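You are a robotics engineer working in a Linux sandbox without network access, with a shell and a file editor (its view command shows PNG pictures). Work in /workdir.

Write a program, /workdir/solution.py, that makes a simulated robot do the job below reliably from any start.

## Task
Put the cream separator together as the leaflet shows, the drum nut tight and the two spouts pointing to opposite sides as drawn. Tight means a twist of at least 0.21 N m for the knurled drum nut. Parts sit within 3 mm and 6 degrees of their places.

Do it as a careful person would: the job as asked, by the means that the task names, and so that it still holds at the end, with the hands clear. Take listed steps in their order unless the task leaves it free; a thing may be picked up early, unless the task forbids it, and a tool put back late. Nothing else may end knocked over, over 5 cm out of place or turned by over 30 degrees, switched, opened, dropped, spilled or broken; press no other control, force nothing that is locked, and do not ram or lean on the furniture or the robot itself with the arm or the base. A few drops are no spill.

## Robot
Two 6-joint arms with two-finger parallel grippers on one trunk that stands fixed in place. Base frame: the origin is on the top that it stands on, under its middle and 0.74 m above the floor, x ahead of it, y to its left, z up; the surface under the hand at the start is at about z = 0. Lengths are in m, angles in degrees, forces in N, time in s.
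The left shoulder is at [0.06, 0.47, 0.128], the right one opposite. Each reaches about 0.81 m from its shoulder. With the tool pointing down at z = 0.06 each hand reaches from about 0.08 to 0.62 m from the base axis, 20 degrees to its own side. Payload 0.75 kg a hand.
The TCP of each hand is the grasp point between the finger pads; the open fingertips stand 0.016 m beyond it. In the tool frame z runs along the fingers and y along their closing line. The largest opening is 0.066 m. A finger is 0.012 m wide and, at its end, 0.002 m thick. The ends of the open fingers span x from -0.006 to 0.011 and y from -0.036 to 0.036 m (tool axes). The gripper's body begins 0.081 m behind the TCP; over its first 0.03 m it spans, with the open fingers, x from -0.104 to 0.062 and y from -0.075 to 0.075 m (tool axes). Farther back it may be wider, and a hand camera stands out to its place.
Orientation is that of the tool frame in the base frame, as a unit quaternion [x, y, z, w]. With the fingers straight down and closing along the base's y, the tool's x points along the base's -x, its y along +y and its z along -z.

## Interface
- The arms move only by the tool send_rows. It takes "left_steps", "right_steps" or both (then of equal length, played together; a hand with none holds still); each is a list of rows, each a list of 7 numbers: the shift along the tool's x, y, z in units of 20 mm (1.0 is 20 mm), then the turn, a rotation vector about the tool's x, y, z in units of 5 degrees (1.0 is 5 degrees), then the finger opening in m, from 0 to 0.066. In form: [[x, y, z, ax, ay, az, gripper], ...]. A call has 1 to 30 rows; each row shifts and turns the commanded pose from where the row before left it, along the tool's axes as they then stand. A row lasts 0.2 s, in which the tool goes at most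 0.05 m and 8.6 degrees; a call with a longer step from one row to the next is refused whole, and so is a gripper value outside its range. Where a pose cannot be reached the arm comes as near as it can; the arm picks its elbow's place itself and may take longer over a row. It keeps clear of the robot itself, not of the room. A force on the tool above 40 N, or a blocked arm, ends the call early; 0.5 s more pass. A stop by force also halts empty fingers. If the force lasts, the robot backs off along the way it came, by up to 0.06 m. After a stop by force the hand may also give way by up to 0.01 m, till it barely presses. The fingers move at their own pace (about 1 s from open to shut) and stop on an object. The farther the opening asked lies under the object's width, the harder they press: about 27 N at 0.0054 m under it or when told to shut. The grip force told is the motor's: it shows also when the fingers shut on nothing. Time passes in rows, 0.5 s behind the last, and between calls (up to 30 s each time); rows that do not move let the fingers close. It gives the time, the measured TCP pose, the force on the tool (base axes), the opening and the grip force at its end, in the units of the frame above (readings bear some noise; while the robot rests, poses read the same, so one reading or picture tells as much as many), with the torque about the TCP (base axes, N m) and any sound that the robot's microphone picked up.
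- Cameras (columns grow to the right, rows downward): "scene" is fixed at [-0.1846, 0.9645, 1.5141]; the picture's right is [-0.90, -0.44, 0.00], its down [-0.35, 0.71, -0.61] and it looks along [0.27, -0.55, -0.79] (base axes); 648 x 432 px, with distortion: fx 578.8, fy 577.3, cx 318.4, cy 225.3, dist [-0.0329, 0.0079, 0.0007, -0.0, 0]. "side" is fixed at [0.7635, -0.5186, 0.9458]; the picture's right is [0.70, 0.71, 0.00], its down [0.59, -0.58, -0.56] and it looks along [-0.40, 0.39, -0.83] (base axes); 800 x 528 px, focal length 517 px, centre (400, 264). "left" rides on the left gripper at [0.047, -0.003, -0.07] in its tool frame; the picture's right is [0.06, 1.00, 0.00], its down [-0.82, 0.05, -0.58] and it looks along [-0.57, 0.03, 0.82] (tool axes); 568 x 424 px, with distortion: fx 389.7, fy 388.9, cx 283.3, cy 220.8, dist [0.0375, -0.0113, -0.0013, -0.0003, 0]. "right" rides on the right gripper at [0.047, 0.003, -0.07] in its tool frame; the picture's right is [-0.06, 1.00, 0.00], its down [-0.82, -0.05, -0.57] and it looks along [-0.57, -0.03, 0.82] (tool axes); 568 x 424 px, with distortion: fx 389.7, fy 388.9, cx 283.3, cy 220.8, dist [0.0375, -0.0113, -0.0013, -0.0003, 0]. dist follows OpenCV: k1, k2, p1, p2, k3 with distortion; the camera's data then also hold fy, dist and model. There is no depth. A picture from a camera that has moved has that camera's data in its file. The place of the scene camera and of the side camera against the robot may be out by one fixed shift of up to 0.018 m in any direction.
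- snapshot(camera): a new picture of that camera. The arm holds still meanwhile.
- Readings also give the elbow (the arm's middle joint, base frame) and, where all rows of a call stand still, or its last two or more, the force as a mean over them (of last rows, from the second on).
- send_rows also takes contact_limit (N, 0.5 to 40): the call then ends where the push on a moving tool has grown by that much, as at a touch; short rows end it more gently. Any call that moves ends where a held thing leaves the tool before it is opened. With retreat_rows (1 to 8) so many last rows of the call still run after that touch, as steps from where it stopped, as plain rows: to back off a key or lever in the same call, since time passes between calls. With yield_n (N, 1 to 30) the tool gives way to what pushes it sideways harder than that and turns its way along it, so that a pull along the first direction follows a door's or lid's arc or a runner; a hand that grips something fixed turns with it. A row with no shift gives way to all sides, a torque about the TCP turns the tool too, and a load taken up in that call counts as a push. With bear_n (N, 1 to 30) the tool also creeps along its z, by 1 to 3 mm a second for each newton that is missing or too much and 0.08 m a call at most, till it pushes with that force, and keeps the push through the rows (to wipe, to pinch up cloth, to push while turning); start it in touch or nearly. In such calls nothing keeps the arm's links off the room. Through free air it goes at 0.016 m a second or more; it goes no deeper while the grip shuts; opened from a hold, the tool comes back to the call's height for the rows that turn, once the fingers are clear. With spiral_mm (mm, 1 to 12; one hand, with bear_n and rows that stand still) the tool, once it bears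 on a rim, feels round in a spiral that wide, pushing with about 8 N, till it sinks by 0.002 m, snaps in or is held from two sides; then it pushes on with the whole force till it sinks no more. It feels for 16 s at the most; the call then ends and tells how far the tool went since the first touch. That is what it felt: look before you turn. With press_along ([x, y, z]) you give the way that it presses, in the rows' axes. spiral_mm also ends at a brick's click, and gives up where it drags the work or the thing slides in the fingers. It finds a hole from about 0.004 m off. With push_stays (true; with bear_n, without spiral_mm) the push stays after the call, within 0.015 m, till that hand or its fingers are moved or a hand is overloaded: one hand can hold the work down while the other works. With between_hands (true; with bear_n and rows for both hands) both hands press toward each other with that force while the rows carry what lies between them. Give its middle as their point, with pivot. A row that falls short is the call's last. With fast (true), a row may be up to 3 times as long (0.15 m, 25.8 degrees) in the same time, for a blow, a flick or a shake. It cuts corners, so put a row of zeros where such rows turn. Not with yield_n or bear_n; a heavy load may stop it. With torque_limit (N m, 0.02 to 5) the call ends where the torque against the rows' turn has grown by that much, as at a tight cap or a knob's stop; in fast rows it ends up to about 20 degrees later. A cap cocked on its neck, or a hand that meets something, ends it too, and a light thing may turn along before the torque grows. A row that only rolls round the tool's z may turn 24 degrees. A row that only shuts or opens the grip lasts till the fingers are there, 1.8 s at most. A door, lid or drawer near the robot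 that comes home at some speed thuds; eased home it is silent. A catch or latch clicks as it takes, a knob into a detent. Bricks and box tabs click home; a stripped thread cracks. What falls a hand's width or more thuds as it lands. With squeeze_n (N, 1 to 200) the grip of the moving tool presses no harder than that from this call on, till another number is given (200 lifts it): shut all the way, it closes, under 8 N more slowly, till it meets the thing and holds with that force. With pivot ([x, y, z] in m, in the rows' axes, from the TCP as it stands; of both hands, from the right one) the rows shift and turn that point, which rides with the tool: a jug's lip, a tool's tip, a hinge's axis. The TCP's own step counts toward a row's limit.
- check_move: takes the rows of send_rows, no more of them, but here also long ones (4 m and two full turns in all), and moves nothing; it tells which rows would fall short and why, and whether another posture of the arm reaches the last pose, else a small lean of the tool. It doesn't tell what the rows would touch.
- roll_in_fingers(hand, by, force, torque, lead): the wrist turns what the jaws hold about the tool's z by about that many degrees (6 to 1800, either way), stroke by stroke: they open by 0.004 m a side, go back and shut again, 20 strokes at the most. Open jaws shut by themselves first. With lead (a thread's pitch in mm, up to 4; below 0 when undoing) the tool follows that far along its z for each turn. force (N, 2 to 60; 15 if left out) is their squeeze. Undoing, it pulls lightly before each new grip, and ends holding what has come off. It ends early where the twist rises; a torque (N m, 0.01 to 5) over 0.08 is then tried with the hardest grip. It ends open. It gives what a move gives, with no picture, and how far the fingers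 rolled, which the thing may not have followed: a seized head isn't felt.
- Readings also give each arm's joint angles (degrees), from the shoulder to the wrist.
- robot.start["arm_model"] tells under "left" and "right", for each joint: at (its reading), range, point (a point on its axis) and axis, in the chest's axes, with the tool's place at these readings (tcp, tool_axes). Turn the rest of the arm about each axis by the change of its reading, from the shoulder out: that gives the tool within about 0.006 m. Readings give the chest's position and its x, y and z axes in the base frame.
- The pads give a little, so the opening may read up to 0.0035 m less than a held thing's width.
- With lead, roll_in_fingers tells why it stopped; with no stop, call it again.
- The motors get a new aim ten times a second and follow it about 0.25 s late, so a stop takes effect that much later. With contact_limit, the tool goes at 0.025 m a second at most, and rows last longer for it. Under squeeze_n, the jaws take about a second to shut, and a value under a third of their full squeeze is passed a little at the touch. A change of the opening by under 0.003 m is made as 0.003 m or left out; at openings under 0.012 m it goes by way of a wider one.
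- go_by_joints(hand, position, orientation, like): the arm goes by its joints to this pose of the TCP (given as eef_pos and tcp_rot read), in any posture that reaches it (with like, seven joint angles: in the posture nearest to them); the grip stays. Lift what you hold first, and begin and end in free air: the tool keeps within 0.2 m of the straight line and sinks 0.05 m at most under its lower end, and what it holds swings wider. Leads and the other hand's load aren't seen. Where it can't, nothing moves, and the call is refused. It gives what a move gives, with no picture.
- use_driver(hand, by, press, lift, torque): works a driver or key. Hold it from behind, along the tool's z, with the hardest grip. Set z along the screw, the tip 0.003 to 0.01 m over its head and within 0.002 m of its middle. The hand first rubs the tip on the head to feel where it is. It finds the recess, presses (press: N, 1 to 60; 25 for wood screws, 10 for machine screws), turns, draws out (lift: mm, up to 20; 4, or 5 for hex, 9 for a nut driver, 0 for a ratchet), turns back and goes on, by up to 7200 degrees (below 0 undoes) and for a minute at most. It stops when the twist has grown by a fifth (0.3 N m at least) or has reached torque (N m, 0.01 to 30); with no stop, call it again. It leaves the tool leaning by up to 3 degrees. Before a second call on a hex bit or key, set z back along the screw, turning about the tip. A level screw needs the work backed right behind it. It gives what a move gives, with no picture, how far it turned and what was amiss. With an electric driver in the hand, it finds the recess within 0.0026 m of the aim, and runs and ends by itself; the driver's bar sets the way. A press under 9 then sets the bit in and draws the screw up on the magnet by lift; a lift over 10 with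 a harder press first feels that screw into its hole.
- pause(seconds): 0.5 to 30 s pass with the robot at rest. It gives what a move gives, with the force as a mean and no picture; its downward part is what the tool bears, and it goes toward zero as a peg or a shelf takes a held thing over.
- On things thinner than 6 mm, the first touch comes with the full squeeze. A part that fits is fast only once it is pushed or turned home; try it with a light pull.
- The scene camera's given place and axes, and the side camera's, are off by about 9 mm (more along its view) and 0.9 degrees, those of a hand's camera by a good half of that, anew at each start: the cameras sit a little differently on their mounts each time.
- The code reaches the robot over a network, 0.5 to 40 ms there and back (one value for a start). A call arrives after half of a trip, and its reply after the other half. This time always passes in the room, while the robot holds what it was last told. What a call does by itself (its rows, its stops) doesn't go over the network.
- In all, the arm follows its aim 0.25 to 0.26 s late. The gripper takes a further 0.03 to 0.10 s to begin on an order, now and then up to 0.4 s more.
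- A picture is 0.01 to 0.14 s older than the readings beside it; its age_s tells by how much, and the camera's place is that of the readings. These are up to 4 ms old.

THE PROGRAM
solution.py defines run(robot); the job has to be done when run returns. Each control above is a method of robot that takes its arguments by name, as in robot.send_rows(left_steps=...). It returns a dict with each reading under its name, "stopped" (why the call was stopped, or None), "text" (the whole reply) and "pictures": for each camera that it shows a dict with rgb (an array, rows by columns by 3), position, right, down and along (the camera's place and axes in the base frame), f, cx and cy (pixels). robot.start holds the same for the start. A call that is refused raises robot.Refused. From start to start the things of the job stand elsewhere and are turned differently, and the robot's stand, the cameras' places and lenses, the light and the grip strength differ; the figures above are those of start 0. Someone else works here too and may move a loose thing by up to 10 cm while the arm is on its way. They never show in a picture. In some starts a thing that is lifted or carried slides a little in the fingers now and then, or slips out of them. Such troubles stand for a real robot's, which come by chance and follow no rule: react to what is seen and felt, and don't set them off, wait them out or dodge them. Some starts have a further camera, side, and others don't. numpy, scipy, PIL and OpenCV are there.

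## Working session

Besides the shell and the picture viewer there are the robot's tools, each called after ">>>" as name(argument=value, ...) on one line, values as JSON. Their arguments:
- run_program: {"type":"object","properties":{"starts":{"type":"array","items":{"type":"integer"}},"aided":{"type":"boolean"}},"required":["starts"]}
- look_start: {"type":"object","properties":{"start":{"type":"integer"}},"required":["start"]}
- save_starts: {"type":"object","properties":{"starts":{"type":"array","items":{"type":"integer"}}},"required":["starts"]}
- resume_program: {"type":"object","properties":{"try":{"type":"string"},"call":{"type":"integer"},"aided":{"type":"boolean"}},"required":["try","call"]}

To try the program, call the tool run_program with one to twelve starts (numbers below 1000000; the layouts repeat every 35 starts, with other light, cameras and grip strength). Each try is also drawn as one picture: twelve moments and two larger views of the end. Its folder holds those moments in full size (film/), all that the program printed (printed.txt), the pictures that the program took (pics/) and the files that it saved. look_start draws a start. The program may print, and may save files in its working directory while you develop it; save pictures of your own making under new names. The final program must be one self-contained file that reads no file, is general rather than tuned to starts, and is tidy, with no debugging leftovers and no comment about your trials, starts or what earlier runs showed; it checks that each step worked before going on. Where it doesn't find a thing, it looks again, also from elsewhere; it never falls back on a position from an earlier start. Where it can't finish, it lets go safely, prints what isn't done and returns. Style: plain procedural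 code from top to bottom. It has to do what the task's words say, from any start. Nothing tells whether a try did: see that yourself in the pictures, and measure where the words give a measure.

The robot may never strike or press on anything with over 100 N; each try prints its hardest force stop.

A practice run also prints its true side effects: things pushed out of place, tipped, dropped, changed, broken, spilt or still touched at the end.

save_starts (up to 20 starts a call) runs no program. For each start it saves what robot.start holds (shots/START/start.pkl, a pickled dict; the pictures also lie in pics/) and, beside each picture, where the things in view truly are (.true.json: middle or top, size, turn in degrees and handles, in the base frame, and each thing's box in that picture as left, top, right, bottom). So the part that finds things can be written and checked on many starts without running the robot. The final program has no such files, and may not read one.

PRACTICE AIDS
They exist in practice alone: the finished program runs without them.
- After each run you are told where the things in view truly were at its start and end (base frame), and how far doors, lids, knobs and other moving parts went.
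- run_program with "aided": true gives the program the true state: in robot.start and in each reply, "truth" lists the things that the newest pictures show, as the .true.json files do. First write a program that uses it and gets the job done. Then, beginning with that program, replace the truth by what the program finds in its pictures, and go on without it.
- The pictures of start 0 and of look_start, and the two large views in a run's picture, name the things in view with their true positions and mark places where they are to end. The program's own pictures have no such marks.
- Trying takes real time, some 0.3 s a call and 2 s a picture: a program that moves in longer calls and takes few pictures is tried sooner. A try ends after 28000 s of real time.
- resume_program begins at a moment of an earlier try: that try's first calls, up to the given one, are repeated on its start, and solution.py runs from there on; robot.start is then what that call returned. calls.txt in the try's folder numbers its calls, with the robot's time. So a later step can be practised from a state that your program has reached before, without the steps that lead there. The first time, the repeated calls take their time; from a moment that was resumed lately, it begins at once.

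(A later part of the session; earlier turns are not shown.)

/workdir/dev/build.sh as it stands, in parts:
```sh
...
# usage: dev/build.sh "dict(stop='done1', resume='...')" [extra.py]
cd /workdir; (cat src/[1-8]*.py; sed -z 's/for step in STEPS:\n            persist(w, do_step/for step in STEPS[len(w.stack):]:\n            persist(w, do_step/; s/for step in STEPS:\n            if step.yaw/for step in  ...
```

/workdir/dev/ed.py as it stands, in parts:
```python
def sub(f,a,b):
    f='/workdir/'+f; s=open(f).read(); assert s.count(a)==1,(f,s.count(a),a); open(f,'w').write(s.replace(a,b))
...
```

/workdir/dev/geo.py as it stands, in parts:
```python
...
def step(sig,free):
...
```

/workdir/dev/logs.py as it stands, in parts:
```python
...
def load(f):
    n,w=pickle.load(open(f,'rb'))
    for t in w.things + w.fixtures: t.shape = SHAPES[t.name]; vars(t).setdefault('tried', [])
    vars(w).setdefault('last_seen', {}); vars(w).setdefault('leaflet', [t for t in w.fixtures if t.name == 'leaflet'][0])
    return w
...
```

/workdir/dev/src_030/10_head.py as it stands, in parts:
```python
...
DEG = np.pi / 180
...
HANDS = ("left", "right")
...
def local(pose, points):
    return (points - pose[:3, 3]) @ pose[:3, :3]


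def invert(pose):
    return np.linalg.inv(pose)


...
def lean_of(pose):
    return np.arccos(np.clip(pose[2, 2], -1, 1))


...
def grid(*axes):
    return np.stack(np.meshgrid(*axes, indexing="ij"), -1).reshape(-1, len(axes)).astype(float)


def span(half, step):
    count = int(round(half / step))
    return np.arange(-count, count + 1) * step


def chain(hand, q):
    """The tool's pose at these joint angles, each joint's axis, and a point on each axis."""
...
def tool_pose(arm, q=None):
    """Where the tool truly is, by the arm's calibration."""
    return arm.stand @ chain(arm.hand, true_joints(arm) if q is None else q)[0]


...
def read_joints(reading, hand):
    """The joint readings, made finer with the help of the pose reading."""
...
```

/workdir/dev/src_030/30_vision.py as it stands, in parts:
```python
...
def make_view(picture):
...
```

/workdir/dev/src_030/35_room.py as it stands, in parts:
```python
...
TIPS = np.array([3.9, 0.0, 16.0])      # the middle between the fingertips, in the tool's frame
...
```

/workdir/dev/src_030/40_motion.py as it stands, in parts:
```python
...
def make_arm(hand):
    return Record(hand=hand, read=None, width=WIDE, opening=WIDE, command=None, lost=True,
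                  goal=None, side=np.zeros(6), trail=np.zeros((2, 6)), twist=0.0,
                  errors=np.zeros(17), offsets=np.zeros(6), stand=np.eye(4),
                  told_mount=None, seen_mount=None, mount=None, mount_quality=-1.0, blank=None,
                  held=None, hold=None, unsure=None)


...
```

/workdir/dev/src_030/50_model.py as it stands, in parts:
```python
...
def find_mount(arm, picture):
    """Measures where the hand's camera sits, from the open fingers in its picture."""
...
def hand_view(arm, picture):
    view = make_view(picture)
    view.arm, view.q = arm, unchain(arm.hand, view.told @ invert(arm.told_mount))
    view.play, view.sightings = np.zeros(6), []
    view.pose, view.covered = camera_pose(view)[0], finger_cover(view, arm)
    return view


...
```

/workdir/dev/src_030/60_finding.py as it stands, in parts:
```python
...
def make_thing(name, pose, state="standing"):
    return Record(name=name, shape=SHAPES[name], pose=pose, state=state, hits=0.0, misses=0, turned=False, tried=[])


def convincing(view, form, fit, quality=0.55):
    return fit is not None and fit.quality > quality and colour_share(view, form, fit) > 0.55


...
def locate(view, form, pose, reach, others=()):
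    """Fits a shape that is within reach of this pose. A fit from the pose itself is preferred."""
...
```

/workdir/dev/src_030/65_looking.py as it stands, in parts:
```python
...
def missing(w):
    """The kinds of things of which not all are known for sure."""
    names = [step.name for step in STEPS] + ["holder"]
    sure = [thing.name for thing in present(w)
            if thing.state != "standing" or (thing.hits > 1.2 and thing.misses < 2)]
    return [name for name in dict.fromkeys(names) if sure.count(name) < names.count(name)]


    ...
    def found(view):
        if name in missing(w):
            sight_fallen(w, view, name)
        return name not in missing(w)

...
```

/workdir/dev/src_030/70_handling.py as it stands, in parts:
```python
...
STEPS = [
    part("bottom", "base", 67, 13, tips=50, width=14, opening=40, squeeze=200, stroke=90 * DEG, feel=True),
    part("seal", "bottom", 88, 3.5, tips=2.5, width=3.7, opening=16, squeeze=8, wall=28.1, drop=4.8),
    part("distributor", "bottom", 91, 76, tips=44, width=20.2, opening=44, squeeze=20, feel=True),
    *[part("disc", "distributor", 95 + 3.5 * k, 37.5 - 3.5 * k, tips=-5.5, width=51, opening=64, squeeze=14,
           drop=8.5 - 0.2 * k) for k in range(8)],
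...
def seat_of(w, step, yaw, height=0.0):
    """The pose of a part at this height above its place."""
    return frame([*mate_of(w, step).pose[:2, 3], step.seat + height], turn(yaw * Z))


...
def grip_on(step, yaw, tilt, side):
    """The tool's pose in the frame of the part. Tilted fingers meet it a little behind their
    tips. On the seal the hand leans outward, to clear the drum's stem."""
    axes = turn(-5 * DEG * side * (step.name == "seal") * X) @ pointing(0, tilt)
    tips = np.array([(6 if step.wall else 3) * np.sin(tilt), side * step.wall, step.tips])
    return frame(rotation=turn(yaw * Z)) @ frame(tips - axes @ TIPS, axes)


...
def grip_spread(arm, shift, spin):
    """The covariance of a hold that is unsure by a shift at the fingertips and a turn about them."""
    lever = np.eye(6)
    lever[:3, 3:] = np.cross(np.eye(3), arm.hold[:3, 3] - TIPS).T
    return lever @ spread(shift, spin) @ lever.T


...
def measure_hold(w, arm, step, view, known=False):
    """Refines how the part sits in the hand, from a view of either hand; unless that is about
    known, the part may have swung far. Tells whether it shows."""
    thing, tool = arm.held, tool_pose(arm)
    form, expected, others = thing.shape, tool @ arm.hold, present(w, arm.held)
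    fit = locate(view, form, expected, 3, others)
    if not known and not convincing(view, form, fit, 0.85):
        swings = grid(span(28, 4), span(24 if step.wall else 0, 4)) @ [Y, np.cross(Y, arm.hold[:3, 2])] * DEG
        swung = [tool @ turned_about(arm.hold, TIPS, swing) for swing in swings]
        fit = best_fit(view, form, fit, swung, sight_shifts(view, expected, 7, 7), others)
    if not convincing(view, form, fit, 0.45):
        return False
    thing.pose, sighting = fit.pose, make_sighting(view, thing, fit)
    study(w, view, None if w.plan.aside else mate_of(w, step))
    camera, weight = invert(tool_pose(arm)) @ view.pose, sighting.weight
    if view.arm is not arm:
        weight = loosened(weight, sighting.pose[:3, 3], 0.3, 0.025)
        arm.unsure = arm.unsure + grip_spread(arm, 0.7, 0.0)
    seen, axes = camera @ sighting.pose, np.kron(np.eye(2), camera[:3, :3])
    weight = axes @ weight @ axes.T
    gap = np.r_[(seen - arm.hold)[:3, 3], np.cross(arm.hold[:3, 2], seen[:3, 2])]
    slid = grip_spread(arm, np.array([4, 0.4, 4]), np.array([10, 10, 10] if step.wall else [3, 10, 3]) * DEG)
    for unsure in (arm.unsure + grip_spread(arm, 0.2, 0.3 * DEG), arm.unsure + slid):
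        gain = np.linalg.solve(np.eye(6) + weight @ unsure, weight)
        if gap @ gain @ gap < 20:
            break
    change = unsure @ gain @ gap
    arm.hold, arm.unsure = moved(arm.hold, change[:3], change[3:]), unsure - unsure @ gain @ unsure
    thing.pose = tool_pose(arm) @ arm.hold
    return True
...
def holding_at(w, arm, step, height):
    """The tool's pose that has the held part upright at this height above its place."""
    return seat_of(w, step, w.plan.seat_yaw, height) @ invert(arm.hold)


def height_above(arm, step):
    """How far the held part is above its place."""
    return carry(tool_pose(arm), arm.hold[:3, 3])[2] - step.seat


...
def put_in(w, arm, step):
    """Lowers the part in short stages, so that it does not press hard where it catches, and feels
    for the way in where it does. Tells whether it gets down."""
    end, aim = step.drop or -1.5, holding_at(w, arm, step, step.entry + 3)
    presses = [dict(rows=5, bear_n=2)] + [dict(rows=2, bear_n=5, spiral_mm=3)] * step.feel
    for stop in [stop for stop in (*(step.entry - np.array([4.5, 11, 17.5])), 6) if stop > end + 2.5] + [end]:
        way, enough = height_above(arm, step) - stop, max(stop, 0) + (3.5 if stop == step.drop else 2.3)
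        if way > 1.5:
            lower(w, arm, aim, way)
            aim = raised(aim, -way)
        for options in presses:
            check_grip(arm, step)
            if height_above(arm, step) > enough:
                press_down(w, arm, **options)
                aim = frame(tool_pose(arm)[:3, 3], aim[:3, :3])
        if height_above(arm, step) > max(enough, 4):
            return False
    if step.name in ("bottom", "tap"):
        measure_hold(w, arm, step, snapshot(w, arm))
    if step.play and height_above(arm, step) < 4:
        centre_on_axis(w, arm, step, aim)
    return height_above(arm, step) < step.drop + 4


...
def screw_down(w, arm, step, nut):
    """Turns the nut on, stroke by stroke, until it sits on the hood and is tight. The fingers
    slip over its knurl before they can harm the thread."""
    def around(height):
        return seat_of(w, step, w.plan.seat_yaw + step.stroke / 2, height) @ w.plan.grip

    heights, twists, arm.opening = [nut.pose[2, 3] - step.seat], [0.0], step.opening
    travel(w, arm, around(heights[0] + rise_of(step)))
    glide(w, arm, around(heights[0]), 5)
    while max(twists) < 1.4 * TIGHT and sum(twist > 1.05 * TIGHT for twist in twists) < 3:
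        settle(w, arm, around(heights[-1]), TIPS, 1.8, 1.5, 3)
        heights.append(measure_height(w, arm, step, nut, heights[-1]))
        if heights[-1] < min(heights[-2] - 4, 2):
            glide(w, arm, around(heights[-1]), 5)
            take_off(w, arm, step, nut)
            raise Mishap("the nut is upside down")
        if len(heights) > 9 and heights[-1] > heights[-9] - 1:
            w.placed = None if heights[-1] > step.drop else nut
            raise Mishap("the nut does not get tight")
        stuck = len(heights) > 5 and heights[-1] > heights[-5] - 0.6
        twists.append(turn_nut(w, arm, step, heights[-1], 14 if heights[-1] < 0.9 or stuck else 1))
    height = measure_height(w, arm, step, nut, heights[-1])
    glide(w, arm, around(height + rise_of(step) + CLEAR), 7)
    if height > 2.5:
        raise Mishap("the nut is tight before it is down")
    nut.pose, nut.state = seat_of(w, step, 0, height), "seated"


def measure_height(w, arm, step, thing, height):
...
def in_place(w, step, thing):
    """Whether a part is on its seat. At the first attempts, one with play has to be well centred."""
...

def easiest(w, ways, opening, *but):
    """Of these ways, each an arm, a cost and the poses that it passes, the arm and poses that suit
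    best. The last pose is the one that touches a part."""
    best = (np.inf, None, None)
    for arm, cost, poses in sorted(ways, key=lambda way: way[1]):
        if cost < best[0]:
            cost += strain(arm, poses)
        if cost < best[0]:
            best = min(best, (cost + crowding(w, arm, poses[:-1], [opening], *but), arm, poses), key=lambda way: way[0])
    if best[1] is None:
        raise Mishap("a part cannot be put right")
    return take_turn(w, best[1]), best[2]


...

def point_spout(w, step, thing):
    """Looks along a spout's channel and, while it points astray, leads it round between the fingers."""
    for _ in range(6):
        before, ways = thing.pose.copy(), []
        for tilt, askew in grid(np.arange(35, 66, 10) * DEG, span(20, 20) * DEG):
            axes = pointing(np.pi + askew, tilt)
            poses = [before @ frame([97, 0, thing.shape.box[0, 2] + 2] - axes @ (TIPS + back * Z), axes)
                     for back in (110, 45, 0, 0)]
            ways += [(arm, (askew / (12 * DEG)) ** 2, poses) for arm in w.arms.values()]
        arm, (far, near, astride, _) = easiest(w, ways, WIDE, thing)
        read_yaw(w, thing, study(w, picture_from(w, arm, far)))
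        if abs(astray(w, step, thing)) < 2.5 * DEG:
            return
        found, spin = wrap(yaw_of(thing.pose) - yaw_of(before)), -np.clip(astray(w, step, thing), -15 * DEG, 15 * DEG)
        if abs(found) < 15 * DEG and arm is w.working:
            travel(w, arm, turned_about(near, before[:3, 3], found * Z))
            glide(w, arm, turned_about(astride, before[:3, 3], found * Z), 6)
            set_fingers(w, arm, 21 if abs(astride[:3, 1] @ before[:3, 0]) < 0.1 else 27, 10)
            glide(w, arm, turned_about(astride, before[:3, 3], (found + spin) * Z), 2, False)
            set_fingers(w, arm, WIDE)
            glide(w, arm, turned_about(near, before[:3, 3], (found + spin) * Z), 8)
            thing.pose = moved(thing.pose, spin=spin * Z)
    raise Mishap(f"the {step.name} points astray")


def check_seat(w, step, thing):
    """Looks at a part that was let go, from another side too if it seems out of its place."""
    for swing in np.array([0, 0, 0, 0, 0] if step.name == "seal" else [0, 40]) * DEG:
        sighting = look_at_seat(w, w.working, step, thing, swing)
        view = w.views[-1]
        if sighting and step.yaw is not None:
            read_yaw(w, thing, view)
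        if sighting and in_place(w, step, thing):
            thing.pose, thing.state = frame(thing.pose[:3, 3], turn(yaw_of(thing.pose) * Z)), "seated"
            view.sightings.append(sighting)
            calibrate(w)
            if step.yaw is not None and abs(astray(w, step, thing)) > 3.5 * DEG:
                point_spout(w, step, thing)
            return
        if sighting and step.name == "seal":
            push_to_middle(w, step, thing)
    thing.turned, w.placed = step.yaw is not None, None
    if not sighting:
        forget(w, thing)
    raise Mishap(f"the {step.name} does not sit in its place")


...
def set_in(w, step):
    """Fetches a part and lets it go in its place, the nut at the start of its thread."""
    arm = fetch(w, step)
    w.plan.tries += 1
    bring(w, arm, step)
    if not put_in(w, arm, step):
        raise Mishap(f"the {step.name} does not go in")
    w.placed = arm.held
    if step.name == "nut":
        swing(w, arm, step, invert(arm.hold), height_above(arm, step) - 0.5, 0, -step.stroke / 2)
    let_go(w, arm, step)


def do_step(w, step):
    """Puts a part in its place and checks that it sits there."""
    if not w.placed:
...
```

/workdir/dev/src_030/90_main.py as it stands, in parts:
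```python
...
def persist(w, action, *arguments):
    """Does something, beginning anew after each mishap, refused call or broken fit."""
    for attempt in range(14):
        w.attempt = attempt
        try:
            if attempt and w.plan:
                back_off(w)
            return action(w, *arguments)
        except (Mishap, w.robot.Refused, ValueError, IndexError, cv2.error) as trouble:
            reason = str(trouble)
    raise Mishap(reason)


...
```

View /workdir/dev/v/b.png

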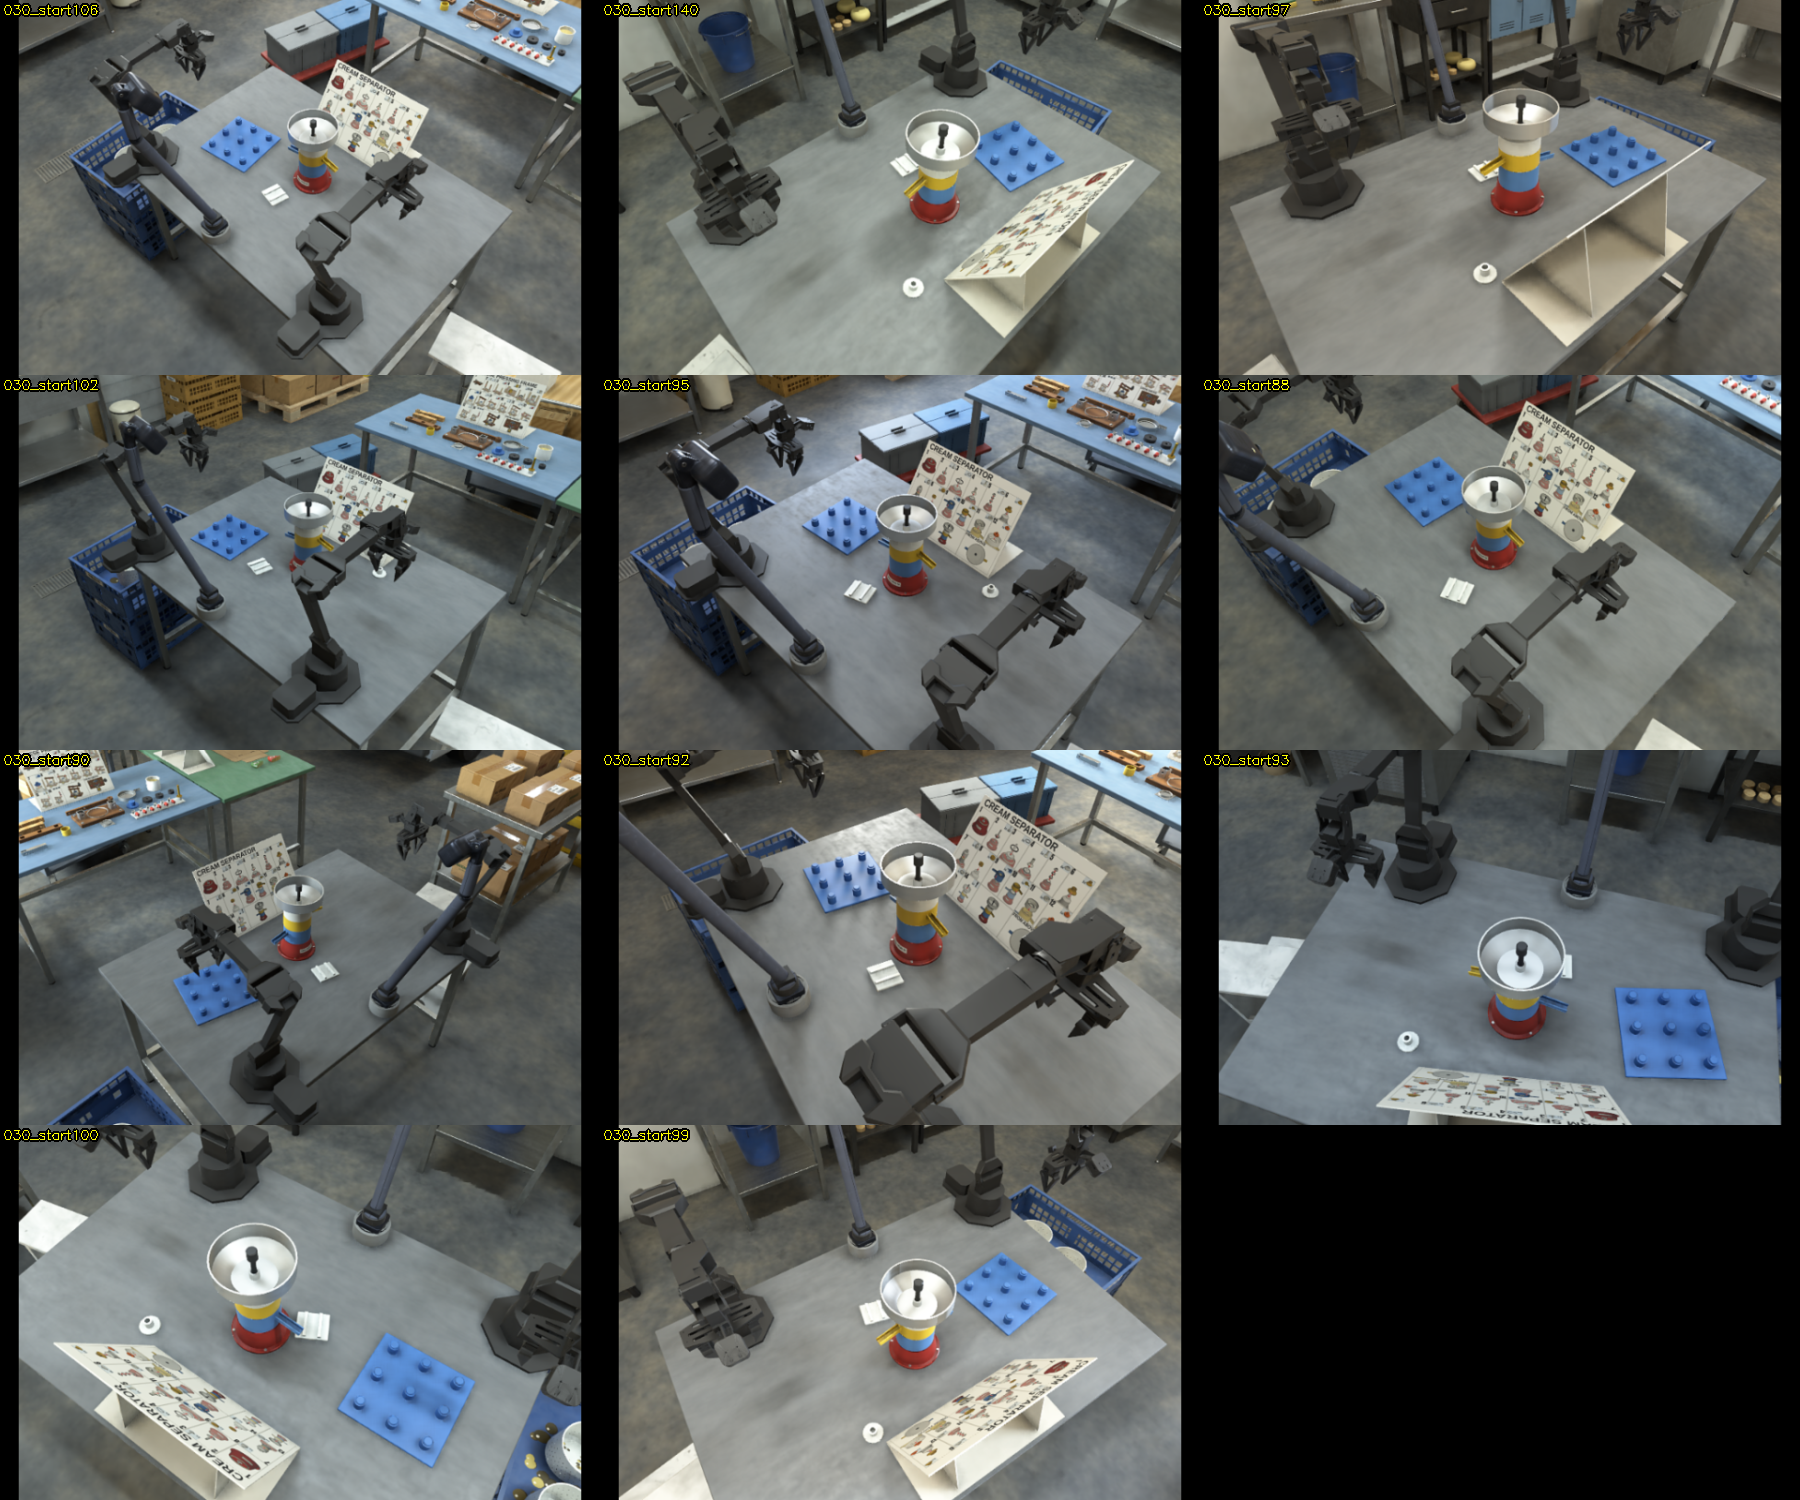

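```bash
cd /workdir; cat > /tmp/ed3.py <<'EOF'
import sys; sys.path.insert(0,'dev')
from ed import sub, redo
f='src/70_handling.py'
sub(f, '''    fit = locate(view, form, expected, 3, others)
    if not known and not convincing(view, form, fit, 0.85):
        swings = grid(span(28, 4), span(24 if step.wall else 0, 4)) @ [Y, np.cross(Y, arm.hold[:3, 2])] * DEG
''', '''    roll = 24 if step.wall else 12 if step.tips < 0 else 0     # how far it may lean toward one finger
    fit = locate(view, form, expected, 3, others)
    if not known and not convincing(view, form, fit, 0.85):
        swings = grid(span(28, 4), span(roll, 4)) @ [Y, np.cross(Y, arm.hold[:3, 2])] * DEG
''')
sub(f, "np.array([10, 10, 10] if step.wall else [3, 10, 3]) * DEG)", "np.array([10, 10, 10] if roll else [3, 10, 3]) * DEG)")
sub(f, '''    for the way in where it does. Tells whether it gets down."""
    end, aim = step.drop or -1.5, holding_at(w, arm, step, step.entry + 3)
''', '''    for the way in where it does. Tells whether it gets down. The fingers may land on the disc
    below; a disc that is well on the tube slides the rest of the way."""
    end, aim = step.drop or -1.5, holding_at(w, arm, step, step.entry + 3)
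    leeway = np.clip(step.entry - step.drop - 2.4, 3.5, 8) if step.name == "disc" else 3.5
''')
sub(f, "max(stop, 0) + (3.5 if stop == step.drop else 2.3)", "max(stop, 0) + (leeway if stop == step.drop else 2.3)")
sub(f, "    return height_above(arm, step) < step.drop + 4\n", "    return height_above(arm, step) < step.drop + leeway + 0.5\n")
sub(f, '''def easiest(w, ways, opening, *but):''', '''def on_lost_disc(w, step, thing):
    """Whether a disc sits one place higher than it should, on one that has not been found."""
    if step.name != "disc" or "disc" not in missing(w) or in_place(w, step, thing):
        return False
    above = STEPS[len(w.stack) + 1]
    return above.name == "disc" and in_place(w, above, thing)


def easiest(w, ways, opening, *but):''')
sub(f, '''    """Looks at a part that was let go, from another side too if it seems out of its place."""
''', '''    """Looks at a part that was let go, from another side too if it seems out of its place. Gives
    the part that fills this step's place."""
''')
sub(f, '''                point_spout(w, step, thing)
            return
        if sighting and step.name == "seal":
''', '''                point_spout(w, step, thing)
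            return thing
        if sighting and on_lost_disc(w, step, thing):
            w.things.append(make_thing("disc", seat_of(w, step, 0), "seated"))
            return w.things[-1]
        if sighting and step.name == "seal":
''')
sub(f, '''    nut.pose, nut.state = seat_of(w, step, 0, height), "seated"
''', '''    nut.pose, nut.state = seat_of(w, step, 0, height), "seated"
    return nut
''')
sub(f, '''    if step.name == "nut":
        screw_down(w, w.working, step, w.placed)
    else:
        check_seat(w, step, w.placed)
    w.stack.append(w.placed)
    w.placed = None
''', '''    seated = screw_down(w, w.working, step, w.placed) if step.name == "nut" else check_seat(w, step, w.placed)
    w.stack.append(seated)
    if seated is w.placed:
        w.placed = None
''')
EOF
python /tmp/ed3.py; diff -r dev/src_030 src; sed -n 60,120p dev/fake.py
```

```text
diff -r dev/src_030/70_handling.py src/70_handling.py
331a332
>     roll = 24 if step.wall else 12 if step.tips < 0 else 0     # how far it may lean toward one finger
334c335
<         swings = grid(span(28, 4), span(24 if step.wall else 0, 4)) @ [Y, np.cross(Y, arm.hold[:3, 2])] * DEG
---
>         swings = grid(span(28, 4), span(roll, 4)) @ [Y, np.cross(Y, arm.hold[:3, 2])] * DEG
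348c349
<     slid = grip_spread(arm, np.array([4, 0.4, 4]), np.array([10, 10, 10] if step.wall else [3, 10, 3]) * DEG)
---
>     slid = grip_spread(arm, np.array([4, 0.4, 4]), np.array([10, 10, 10] if roll else [3, 10, 3]) * DEG)
456c457,458
<     for the way in where it does. Tells whether it gets down."""
---
>     for the way in where it does. Tells whether it gets down. The fingers may land on the disc
>     below; a disc that is well on the tube slides the rest of the way."""
457a460
>     leeway = np.clip(step.entry - step.drop - 2.4, 3.5, 8) if step.name == "disc" else 3.5
460c463
<         way, enough = height_above(arm, step) - stop, max(stop, 0) + (3.5 if stop == step.drop else 2.3)
---
>         way, enough = height_above(arm, step) - stop, max(stop, 0) + (leeway if stop == step.drop else 2.3)
475c478
<     return height_above(arm, step) < step.drop + 4
---
>     return height_above(arm, step) < step.drop + leeway + 0.5
539a543
>     return nut
660a665,672
> def on_lost_disc(w, step, thing):
>     """Whether a disc sits one place higher than it should, on one that has not been found."""
>     if step.name != "disc" or "disc" not in missing(w) or in_place(w, step, thing):
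>         return False
>     above = STEPS[len(w.stack) + 1]
>     return above.name == "disc" and in_place(w, above, thing)
> 
> 
720c732,733
<     """Looks at a part that was let go, from another side too if it seems out of its place."""
---
>     """Looks at a part that was let go, from another side too if it seems out of its place. Gives
>     the part that fills this step's place."""
732c745,748
<             return
---
>             return thing
>         if sighting and on_lost_disc(w, step, thing):
>             w.things.append(make_thing("disc", seat_of(w, step, 0), "seated"))
>             return w.things[-1]
789,794c805,808
<     if step.name == "nut":
<         screw_down(w, w.working, step, w.placed)
<     else:
<         check_seat(w, step, w.placed)
<     w.stack.append(w.placed)
<     w.placed = None
---
>     seated = screw_down(w, w.working, step, w.placed) if step.name == "nut" else check_seat(w, step, w.placed)
>     w.stack.append(seated)
>     if seated is w.placed:
>         w.placed = None
        back, forth = trailing(a, aim); q = np.clip(a.read, aim - forth, aim - back); a.read = q + (q != a.read) * s.rng.normal(0, .04, 6) * DEG
        if a.held: a.held.pose = tool_pose(a) @ a.hold
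        W = Record(things=[t for t in s.things if t.name != 'seal stand'], fixtures=[], floor=-5, arms={h: Record(held=None) for h in HANDS})
        near = [t for t in s.things if length(t.pose[:2, 3] - carry(tool_pose(a), TIPS)[:2]) < t.shape.radius + 3]
        g = room(W, a, [true_joints(a)], load_points(a) if not s.base in near else hand_points(a.width, False), *[t for t in near if t.state == 'standing' or a.held is None])[0]
        if g < s.worst[0]: s.worst = (round(float(g), 1), _R.n)
    def go_by_joints(s, hand, position, orientation, like=None):
        a = s.arms[hand]; a.command = frame(1000 * np.array(position), Rotation.from_quat(orientation).as_matrix()); s.follow(a); s.t += 1; return s.reply()
    def step_of(s, t): return [k for k in STEPS if k.name == t.name][sum(u.name == t.name for u in s.seated if u is not t) if t.name == 'disc' else 0]
    def send_rows(s, left_steps=None, right_steps=None, **k):
        a = s.arms['left' if left_steps else 'right']; rows = left_steps or right_steps; assert len(rows) <= 30; s.t += .5
        for i, r in enumerate(rows):
            assert length(np.array(r[:3])) <= 2.5 and length(np.array(r[3:6])) <= 1.72; old = a.read
            a.command = a.command @ frame(np.array(r[:3]) * 20, turn(np.array(r[3:6]) * 5 * DEG)); s.follow(a); s.t += .2 + (len(rows) == 1)
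            want = r[6] * 1000; tips = carry(tool_pose(a), TIPS)
            if a.held and a.held.name == 'nut' and want > a.width and length((a.held.pose - s.base.pose)[:2, 3]) < 5:
                t = a.held; a.held = None; t.pose = frame([*s.base.pose[:2, 3], max(154.4, min(t.pose[2, 3], 163) - 1.2)]); s.tight = t.pose[2, 3] < 154.5; t.state = 'seated'
            if a.held and want > a.width:
                t = a.held; a.held = None; t.state = 'standing'; off = length((t.pose - s.base.pose)[:2, 3])
                if off < 5: t.pose = frame([*s.base.pose[:2, 3], s.step_of(t).seat], turn(yaw_of(t.pose) * Z)); t.state = 'seated'; s.seated += [t] * (not any(t is u for u in s.seated))
                else: print('put down', t.name, t.pose[:3, 3], lean_of(t.pose) / DEG); t.pose = frame([*t.pose[:2, 3], 20.7 * ('disc' in t.name and t.pose[2, 3] > 15 and lean_of(t.pose) < .1)], turn(yaw_of(t.pose) * Z)) if lean_of(t.pose) < 75 * DEG else raised(t.pose, -lowest(t.shape, t.pose))
            if not a.held and want == 0:
                for t in s.things:
                    if any(k.name == t.name for k in STEPS):
                        st = _W.plan.step if _W.plan.step.name == t.name else s.step_of(t); p = local(t.pose, tips)
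                        if abs(length(p[:2]) - st.wall) < 6 and abs(p[2] - st.tips) < 7 and (not a.held or t.pose[2, 3] > a.held.pose[2, 3]): a.held, a.hold, a.width = t, invert(tool_pose(a)) @ t.pose, st.width - 1
            if a.held and a.held.name in s.drops and s.held_rows >= 10:
                t, a.held, a.width = a.held, None, 0; lean = s.drops.pop(t.name) * DEG; way = s.rng.uniform(0, 7); t.state = 'standing'
                for _ in range(9999):
                    at = t.pose[:3, 3] * [1, 1, 0] + s.rng.normal(0, 60 + _ / 100, 3) * [1, 1, 0]
                    if all(length((at - u.pose[:3, 3])[:2]) > u.shape.radius + np.hypot(t.shape.radius, t.shape.height / 2) + 3 for u in s.things if u is not t) and 140 < at[0] < 500: break
                p = frame(at, turn(lean * np.array([np.cos(way), np.sin(way), 0]))); t.pose = moved(p, -lowest(t.shape, p) * Z - p[:3, 2] * [1, 1, 0] * t.shape.height / 2); _note('FAKE DROP', t.name, t.pose[:3, 3], t.pose[:3, 2]); return s.reply('the held thing left the tool')
            s.held_rows = s.held_rows + 1 if a.held else 0
            if not a.held: a.width = want
            elif length((a.held.pose - s.base.pose)[:2, 3]) < 5 and a.held.pose[2, 3] < s.step_of(a.held).seat - .3:
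                d = s.step_of(a.held).seat - a.held.pose[2, 3]; a.read = unchain(a.hand, raised(chain(a.hand, a.read)[0], d)); a.held.pose = tool_pose(a) @ a.hold
                if 'contact_limit' in k:
                    a.command[2, 3] = chain(a.hand, a.read)[0][2, 3]; return s.reply(f"stopped in row {i + 1}: the force on the tool changed by as much as was asked; the commanded pose now lies on the row's line")
        return s.reply()
if __name__ == '__main__':
    LAY = json.load(open('/workdir/dev/layouts.json'))
    for k in sys.argv[1:]:
        d = f'/tmp/fake{k}'; shutil.rmtree(d, ignore_errors=True); os.makedirs(d); os.chdir(d); f = Fake(LAY[k], int(k)); run(f); print(k, 'closest', f.worst)
```

```bash
cd /workdir; cat > /tmp/extra.py <<'EOF'

_las = look_at_seat; _cnt = [0]
def look_at_seat(w, arm, step, thing, swing=0.0):
    r = _las(w, arm, step, thing, swing)
    if step.name == 'disc' and step.seat == 102 and _cnt[0] < 2:
        _cnt[0] += 1
        return None
    return r
EOF
(EXTRA=/tmp/extra.py timeout 400 python dev/fake.py 21 > /tmp/f21.txt 2>&1 &) ; cat > dev/t45.py <<'EOF'
# replays measure_hold on the saved held-disc pictures, old against new search
exec(open('/workdir/dev/t42.py').read().split("D='/workdir")[0])
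import pickle, os
S=pickle.load(open('/workdir/shots/0/start.pkl','rb'))
study=lambda *a: None
for run in sys.argv[1:]:
    D='/workdir/runs/'+run+'/pics/'
    def pic(n):
        j=json.load(open(D+n+'.json')); j['rgb']=cv2.imread(D+n+'.png')[:,:,::-1].copy(); return j
    arms={}
    for h in HANDS:
        a=make_arm(h); a.read=read_joints(S,h); a.told_mount=invert(chain(h,a.read)[0])@make_view(S['pictures'][h]).told
        find_mount(a,pic('000_'+h)); arms[h]=a
    for f in sorted(glob.glob(D+'*.json')):
        n=os.path.basename(f)[:-5]
        if n[4:] not in HANDS or not 140<int(n[:3])<400: continue
        a=arms[n[4:]]; a.width=50; v=hand_view(a,pic(n)); a.read=v.q; tool=tool_pose(a)
        if not (150<tool[2,3]<215 and 330<tool[0,3]<440 and -100<tool[1,3]<60): continue
        step=STEPS[3]; g=grip_on(step,0,np.pi-lean_of(tool),0); a.hold=invert(g); a.held=make_thing('disc',tool@a.hold,'held')
        a.unsure=grip_spread(a,.6,np.array([1,1.5,1])*DEG); w=Record(things=[a.held],plan=Record(aside=True))
        _ms=make_sighting; Q=[]
        def make_sighting(view,thing,fit): Q.append(fit); return _ms(view,thing,fit)
        ok=measure_hold(w,a,step,v); make_sighting=_ms
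        if ok: print(run,n,'q %.2f'%Q[0].quality,'tips',local(a.hold,TIPS),'roll %.1f'%(a.hold[1,2]/DEG),'fit-hold',(Q[0].pose-a.held.pose)[:3,3],'%.1f'%(lean_of(invert(Q[0].pose)@a.held.pose)/DEG))
EOF
timeout 200 python dev/t45.py 030_start91 030_start140 030_start97 030_start102 030_start90
```

```text
030_start91 155_left q 0.91 tips [ 2.2 -0.  -6.4] roll -0.3 fit-hold [-0.2  0.3  0.2] 0.1
030_start91 183_left q 0.93 tips [ 2.3  0.  -6.3] roll -0.0 fit-hold [-0.2  0.3  0.2] 0.1
030_start91 207_left q 0.96 tips [ 2.8  1.  -9.3] roll 5.9 fit-hold [-0.  0.  0.] 0.2
030_start91 220_left q 0.94 tips [ 2.   1.4 -9.7] roll 6.7 fit-hold [-0. -0.  0.] 0.3
030_start91 222_left q 0.91 tips [ 2.   1.3 -9.7] roll 6.4 fit-hold [-0. -0.  0.] 0.5
030_start91 224_left q 0.96 tips [ 1.7  1.4 -9.7] roll 6.7 fit-hold [-0. -0.  0.] 0.4
030_start91 246_left q 0.94 tips [ 1.9  1.5 -9.9] roll 7.2 fit-hold [-0. -0.  0.] 0.4
030_start91 263_left q 0.95 tips [  1.4   1.8 -10.1] roll 8.0 fit-hold [-0. -0.  0.] 0.4
030_start91 295_left q 0.91 tips [ 2.7  0.1 -8.5] roll 0.1 fit-hold [-0.  0.  0.] 0.0
030_start91 312_left q 0.93 tips [ 1.9  0.3 -8.5] roll 2.2 fit-hold [-0.  0.  0.] 0.0
030_start91 314_left q 0.92 tips [ 1.7  0.3 -8.5] roll 2.2 fit-hold [-0.  0.  0.] 0.0
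030_start91 332_left q 0.50 tips [  3.1   1.6 -11.1] roll 4.3 fit-hold [-0.  -0.1  0. ] 4.6
030_start91 355_right q 0.91 tips [ 0.8  0.  -7.6] roll 0.4 fit-hold [-0.3 -0.3  0.7] 0.0
030_start91 390_right q 0.95 tips [ 0.6  0.  -9.1] roll -0.1 fit-hold [-0. -0.  0.] 0.0
030_start140 167_left q 0.93 tips [ 1.7 -0.5 -7.6] roll -4.3 fit-hold [0. 0. 0.] 0.1
030_start140 169_left q 0.94 tips [ 1.8 -0.6 -7.6] roll -4.4 fit-hold [0. 0. 0.] 0.1
030_start140 197_left q 0.94 tips [ 1.8 -0.  -6.2] roll -0.4 fit-hold [-0.1  0.2  0.1] 0.0
030_start140 222_left q 0.94 tips [ 2.4 -0.2 -5.6] roll -1.6 fit-hold [-0.2  0.2  0.1] 0.1
030_start140 234_left q 0.45 tips [ 6.   0.4 -9.1] roll 18.0 fit-hold [ 0.2  0.  -0.1] 9.3
030_start140 245_left q 0.92 tips [ 0.9 -0.  -6.6] roll -0.4 fit-hold [-0.   0.   0.1] 0.1
030_start140 265_left q 0.94 tips [ 2.3 -0.  -5.7] roll -0.4 fit-hold [-0.2  0.2  0.1] 0.0
030_start140 293_left q 0.97 tips [ 3.4 -0.  -5.2] roll -0.6 fit-hold [-0.  0.  0.] 0.0
030_start140 295_left q 0.96 tips [ 3.1 -0.1 -5.1] roll -0.6 fit-hold [-0.2  0.3  0.1] 0.1
030_start140 321_left q 0.96 tips [ 2.2 -0.1 -6.3] roll -0.5 fit-hold [-0.2  0.3  0.2] 0.0
030_start140 344_left q 0.95 tips [ 1.2  0.  -6.8] roll -0.1 fit-hold [-0.1  0.1  0.1] 0.0
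030_start97 151_left q 0.92 tips [ 2.2 -0.9 -8.2] roll -5.9 fit-hold [0. 0. 0.] 0.2
030_start97 153_left q 0.95 tips [ 2.3 -0.9 -8.2] roll -6.0 fit-hold [0. 0. 0.] 0.2
030_start97 155_left q 0.96 tips [ 2.2 -0.9 -8.2] roll -5.9 fit-hold [0. 0. 0.] 0.2
030_start97 177_left q 0.87 tips [ 1.5 -0.5 -8. ] roll -3.1 fit-hold [0. 0. 0.] 0.1
030_start97 179_left q 0.87 tips [ 2.2 -0.5 -8. ] roll -3.3 fit-hold [0. 0. 0.] 0.1
030_start97 202_left q 0.93 tips [ 1.8  0.  -5.9] roll 0.0 fit-hold [-0.  0.  0.] 0.1
030_start97 204_left q 0.94 tips [ 2.1  0.  -5.9] roll -0.0 fit-hold [-0.1  0.1  0.1] 0.0
030_start97 230_left q 0.95 tips [ 2.8 -0.2 -6.2] roll -1.7 fit-hold [-0.2  0.4  0.2] 0.1
030_start97 232_left q 0.90 tips [ 2.9 -0.2 -6.1] roll -1.7 fit-hold [-0.2  0.4  0.1] 0.1
030_start97 256_left q 0.92 tips [ 2.  -0.  -6.6] roll -0.1 fit-hold [-0.1  0.2  0.1] 0.1
030_start97 258_left q 0.87 tips [ 2.5  0.  -6.6] roll -0.1 fit-hold [-0.1  0.3  0.1] 0.0
030_start97 279_left q 0.95 tips [ 2.5  0.2 -6.9] roll 0.8 fit-hold [-0.2  0.3  0.2] 0.1
030_start97 302_left q 0.96 tips [ 1.3 -0.1 -6.1] roll -0.7 fit-hold [ 0.1 -0.1  0. ] 0.1
030_start97 312_left q 0.68 tips [ 2.2 -0.3 -5.6] roll -0.5 fit-hold [ 0.  0. -0.] 0.3
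030_start97 314_left q 0.76 tips [ 0.8 -0.5 -5.9] roll -0.8 fit-hold [ 0.4 -0.5 -0. ] 0.2
030_start97 337_left q 0.93 tips [ 1.6 -0.  -5.8] roll -0.3 fit-hold [ 0. -0.  0.] 0.0
030_start102 161_left q 0.96 tips [ 3.5 -0.  -6.2] roll -0.4 fit-hold [-0.4  0.6  0.2] 0.1
030_start102 191_left q 0.95 tips [ 2.8  0.  -5.4] roll 0.0 fit-hold [-0.2  0.3  0.1] 0.0
030_start102 224_left q 0.93 tips [ 2.9 -0.  -5.3] roll -0.2 fit-hold [-0.2  0.3  0.1] 0.0
030_start102 250_left q 0.95 tips [ 1.7 -0.1 -6.6] roll -0.7 fit-hold [-0.   0.1  0.1] 0.1
030_start102 272_left q 0.89 tips [ 2.7 -0.  -5.3] roll -0.3 fit-hold [-0.1  0.3  0.1] 0.0
030_start102 286_left q 0.92 tips [ 1.2  0.  -6.3] roll 0.0 fit-hold [-0. -0.  0.] 0.1
030_start102 307_left q 0.93 tips [ 2.   0.  -5.9] roll 0.1 fit-hold [-0.1  0.1  0.1] 0.1
030_start102 309_left q 0.89 tips [ 2.2  0.  -5.9] roll 0.1 fit-hold [-0.   0.1  0. ] 0.1
030_start102 331_left q 0.97 tips [ 2.8  0.  -5.9] roll -0.1 fit-hold [-0.2  0.4  0.2] 0.0
030_start102 344_left q 0.46 tips [ 3.1  7.  -7.3] roll -19.9 fit-hold [-0.2 -0.2 -0.1] 10.3
030_start102 353_left q 0.96 tips [ 2.2 -0.1 -6.4] roll -0.6 fit-hold [-0.1  0.2  0.1] 0.1
030_start102 378_left q 0.94 tips [ 1.9 -0.  -6.4] roll -0.3 fit-hold [-0.1  0.1  0.1] 0.0
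030_start102 389_left q 0.95 tips [ 0.3  0.  -7. ] roll 0.5 fit-hold [ 0. -0. -0.] 0.1
030_start90 150_left q 0.90 tips [ 0.9  0.  -6.4] roll 0.1 fit-hold [-0.1  0.2  0.3] 0.1
030_start90 152_left q 0.80 tips [ 0.9  0.  -6.4] roll 0.1 fit-hold [-0.1  0.1  0.2] 0.0
030_start90 180_left q 0.86 tips [ 1.3 -0.  -6. ] roll -0.2 fit-hold [-0.1  0.2  0.3] 0.0
030_start90 206_left q 0.89 tips [ 1.3  0.  -5.9] roll -0.1 fit-hold [-0.1  0.2  0.2] 0.0
030_start90 227_left q 0.87 tips [ 1.2  0.  -5.9] roll 0.0 fit-hold [-0.1  0.1  0.2] 0.0
030_start90 250_left q 0.84 tips [ 1.4  0.1 -6. ] roll 0.2 fit-hold [-0.2  0.2  0.3] 0.0
030_start90 263_left q 0.46 tips [ 6.9  3.9 -5.5] roll 0.4 fit-hold [-0.1 -0.  -0. ] 3.9
030_start90 274_left q 0.88 tips [ 0.8  0.  -6.1] roll -0.1 fit-hold [-0.1  0.1  0.2] 0.2
030_start90 276_left q 0.84 tips [ 0.8 -0.  -6.2] roll -0.2 fit-hold [-0.   0.1  0.1] 0.0
030_start90 294_left q 0.89 tips [ 1.1  0.  -6.2] roll -0.1 fit-hold [-0.1  0.2  0.3] 0.0
030_start90 315_left q 0.89 tips [ 0.6  0.  -6.2] roll 0.1 fit-hold [-0.1  0.1  0.2] 0.1
030_start90 317_left q 0.82 tips [ 0.7 -0.  -6.2] roll -0.1 fit-hold [-0.1  0.1  0.1] 0.0
030_start90 391_left q 0.56 tips [ 0.5  1.9 -9.4] roll -7.9 fit-hold [-0.1 -0.1 -0. ] 1.8
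```

```bash
cd /workdir; for i in $(seq 1 40); do grep -q closest /tmp/f21.txt && break; sleep 5; done; cat /tmp/f21.txt; grep -n "MISHAP\|SEAT disc\|SEAT top\|CHECKPOINT done" /tmp/fake21/notes.txt | cut -c1-150 | head -40
```

```text
Traceback (most recent call last):
  File "/workdir/dev/fake.py", line 102, in <module>
    d = f'/tmp/fake{k}'; shutil.rmtree(d, ignore_errors=True); os.makedirs(d); os.chdir(d); f = Fake(LAY[k], int(k)); run(f); print(k, 'closest', f.worst)
                                                                                                     ~~~^^^
KeyError: '21'
grep: /tmp/fake21/notes.txt: No such file or directory
```

```bash
cd /workdir; EXTRA=/tmp/extra.py timeout 400 python dev/fake.py 18; grep -n "MISHAP\|SEAT disc\|SEAT top\|CHECKPOINT done" /tmp/fake18/notes.txt | cut -c1-150 | head -40
```

```text
The cream separator is put together.
calls 485 t 815.9 cpu 120 steps 20
18 closest (0.0, 453)
47:70 114 CHECKPOINT done1 cpu 17 02:35:57 MB 280
65:90 153 CHECKPOINT done2 cpu 24 02:36:03 MB 280
85:110 185 CHECKPOINT done3 cpu 27 02:36:06 MB 280
103:131 220 SEAT disc 0.86 95.0 [ 0.15 -0.28 94.42] lean [ 0.08 -0.15] mate [ 0.01 -0.02]
104:131 220 CHECKPOINT done4 cpu 30 02:36:09 MB 280
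122:152 253 SEAT disc 0.88 98.5 [ 0.15 -0.26 97.98] lean [ 0.02 -0.12] mate [-0.11  0.17]
123:152 253 CHECKPOINT done5 cpu 33 02:36:12 MB 280
141:173 288 SEAT disc False 102.0 [  0.23  -0.32 101.39] lean [-0.06  0.02] mate [-0.19  0.32]
143:175 290 SEAT disc False 102.0 [  0.34  -0.19 101.38] lean [-0.12  0.08] mate [-0.29  0.33]
144:175 290 MISHAP the disc does not sit in its place
169:202 334 SEAT disc 0.89 102.0 [  0.14  -0.2  105.09] lean [ 0.03 -0.22] mate [-0.37  0.4 ]
170:202 334 CHECKPOINT done6 cpu 64 02:36:44 MB 280
172:204 335 SEAT disc 0.88 105.5 [  0.12  -0.19 104.99] lean [ 0.06 -0.15] mate [-0.43  0.49]
173:204 335 CHECKPOINT done7 cpu 65 02:36:44 MB 280
190:222 364 SEAT disc 0.88 109.0 [  0.09  -0.16 108.39] lean [ 0.11 -0.2 ] mate [-0.48  0.57]
191:222 364 CHECKPOINT done8 cpu 68 02:36:47 MB 280
207:239 392 SEAT disc 0.86 112.5 [  0.17  -0.26 111.77] lean [ 0.1  -0.17] mate [-0.48  0.61]
208:239 392 CHECKPOINT done9 cpu 70 02:36:50 MB 280
224:256 419 SEAT disc 0.87 116.0 [  0.19  -0.31 115.21] lean [-0.02 -0.11] mate [-0.52  0.68]
225:256 419 CHECKPOINT done10 cpu 73 02:36:52 MB 280
240:272 446 SEAT disc 0.87 119.5 [  0.18  -0.29 118.86] lean [ 0.07 -0.12] mate [-0.49  0.68]
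241:272 446 CHECKPOINT done11 cpu 76 02:36:55 MB 280
257:290 472 SEAT top disc 0.89 123 [  0.08  -0.2  122.48] lean [ 0.   -0.06] mate [-0.52  0.73]
258:290 472 CHECKPOINT done12 cpu 79 02:36:57 MB 280
277:313 510 CHECKPOINT done13 cpu 83 02:37:00 MB 280
318:350 573 CHECKPOINT done14 cpu 86 02:37:02 MB 280
341:372 616 CHECKPOINT done15 cpu 92 02:37:07 MB 280
363:396 658 CHECKPOINT done16 cpu 96 02:37:10 MB 280
383:416 693 CHECKPOINT done17 cpu 100 02:37:14 MB 280
386:418 698 MISHAP there is no clear way
406:437 726 CHECKPOINT done18 cpu 106 02:37:19 MB 280
426:457 761 CHECKPOINT done19 cpu 111 02:37:23 MB 280
449:478 794 CHECKPOINT done20 cpu 119 02:37:30 MB 280
```

```bash
cd /workdir; sed -n 380,396p /tmp/fake18/notes.txt | cut -c1-200; grep -h MISHAP runs/027*/notes.txt runs/029*/notes.txt | cut -d' ' -f4- | sort | uniq -c | sort -rn; cat > dev/t46.py <<'EOF'
import glob, json, os, sys, numpy as np
for run in sys.argv[1:]:
    D='/workdir/runs/'+run; c=[l.split() for l in open(D+'/calls.txt')]
    print(run, len(c), 'pics', len(glob.glob(D+'/pics/*.png')), 'slow thinking at', [(int(b[0]), round(float(b[1])-float(a[1]))) for a,b in zip(c,c[1:]) if float(b[1])-float(a[1])>9])
EOF
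python dev/t46.py $(ls runs | grep ^030)
```

```text
413 689   fingers (13.2,) width 13.2 force 0
416 693   view 416 right play [-0.01  0.02  0.02  0.01 -0.02 -0.02] tap:0.70 cream spout:0.99[-0.1  0.   0.2] missed []
416 693 SEAT chamber 0.81 171 [  0.34   0.37 169.91] lean [-0.04 -0.03] mate [0.14 0.2 ]
416 693 CHECKPOINT done17 cpu 100 02:37:14 MB 280
416 693 PLAN float standing [504. -88.   0.] lean 0 ('right', '', 'tilt', 42, 'place', 49, 'cost', 10.3) cpu 0.58
418 698   view 418 right play [ 0.02  0.01  0.02  0.02  0.04 -0.02] base:0.98[ 0.  -0.   0.1] float:0.97 missed []
418 698 MISHAP there is no clear way
418 698 CHECKPOINT mishap cpu 101 02:37:15 MB 280
419 699   fingers (34,) width 34.0 force 0
420 701 PLAN float standing [504. -88.   0.] lean 0 ('right', '', 'tilt', 42, 'place', 49, 'cost', 11.1) cpu 0.56
422 702   view 422 right play [ 0.02  0.    0.01  0.02  0.03 -0.02] base:0.99[ 0.  -0.   0.1] float:0.98 missed []
424 704   view 424 right play [ 0.03 -0.02  0.01 -0.01  0.03 -0.  ] base:0.95[-0.1 -0.1  0.1] float:0.92 missed []
425 706   settle 0 first [-0.1   0.51  0.5 ] end [-0.1   0.51  0.5 ] [ 0.07 -0.02 -0.01]
426 707   fingers (0, 15) width 15.0 force 0
427 709 CHECKPOINT hold17 cpu 104 02:37:18 MB 280
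429 714   view 429 right play [-0.    0.02  0.01 -0.   -0.01  0.  ] chamber:0.99[-0.1 -0.1  0.2] missed []
429 714   held right q 1.00 share 0.75 change [-0.53 -0.27 -0.32] [ 0.05  0.04 -0.08] fit-hold [-0.01 -0.03  0.05] lean [-0.03  0.07] w 15.0
      7 the disc does not go in
      4 the skim spout is not where it was
      3 the tap is not where it was
      3 the tap does not go in
      3 the nut does not get tight
      2 stopped in row 6 (right hand): the held thing left the tool
      2 stopped in row 5 (right hand): the held thing left the tool
      2 a place is out of reach
      1 the float is not where it was
      1 the disc is not where it was
      1 the chamber does not sit in its place
      1 the chamber does not go in
      1 the bowl does not go in
      1 the bottom is not where it was
030_start100 685 pics 152 slow thinking at [(351, 18), (665, 14)]
030_start102 764 pics 151 slow thinking at [(737, 10)]
030_start106 713 pics 142 slow thinking at [(127, 17), (691, 11)]
030_start140 762 pics 150 slow thinking at [(561, 14), (723, 9), (733, 11)]
030_start88 684 pics 143 slow thinking at []
030_start90 765 pics 150 slow thinking at [(594, 10), (686, 10)]
030_start91 524 pics 132 slow thinking at [(242, 14), (244, 17), (246, 18), (293, 17), (295, 19), (297, 16), (327, 15), (329, 14), (331, 20), (333, 11), (359, 20), (361, 19), (363, 20), (392, 20), (394, 18), (396, 22), (398, 12), (422, 19), (424, 18), (426, 13), (428, 11), (430, 16), (432, 15), (460, 21), (462, 18), (464, 20), (491, 23), (493, 19), (495, 21)]
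030_start92 741 pics 146 slow thinking at [(717, 10)]
030_start93 648 pics 144 slow thinking at [(630, 11)]
030_start95 680 pics 147 slow thinking at [(316, 10), (651, 10)]
030_start97 780 pics 156 slow thinking at []
030_start99 702 pics 153 slow thinking at []
```

```bash
cd /workdir; python - <<'EOF'
import sys; sys.path.insert(0,'dev')
from ed import sub
sub('src/90_main.py', '''            reason = str(trouble)
''', '''            reason = str(trouble)
            print(f"Mishap: {reason}.")
''')
EOF
rm -rf dev/src_031; cp -r src dev/src_031; cp solution.py dev/solution_030.py; cat src/*.py > solution.py; python -m py_compile solution.py; awk 'length>120' solution.py; diff dev/solution_030.py solution.py | grep -c '^[<>]'; md5sum solution.py
```

```text
41
03756543b24ecc3ca1a58dfc7253f75a  solution.py
```

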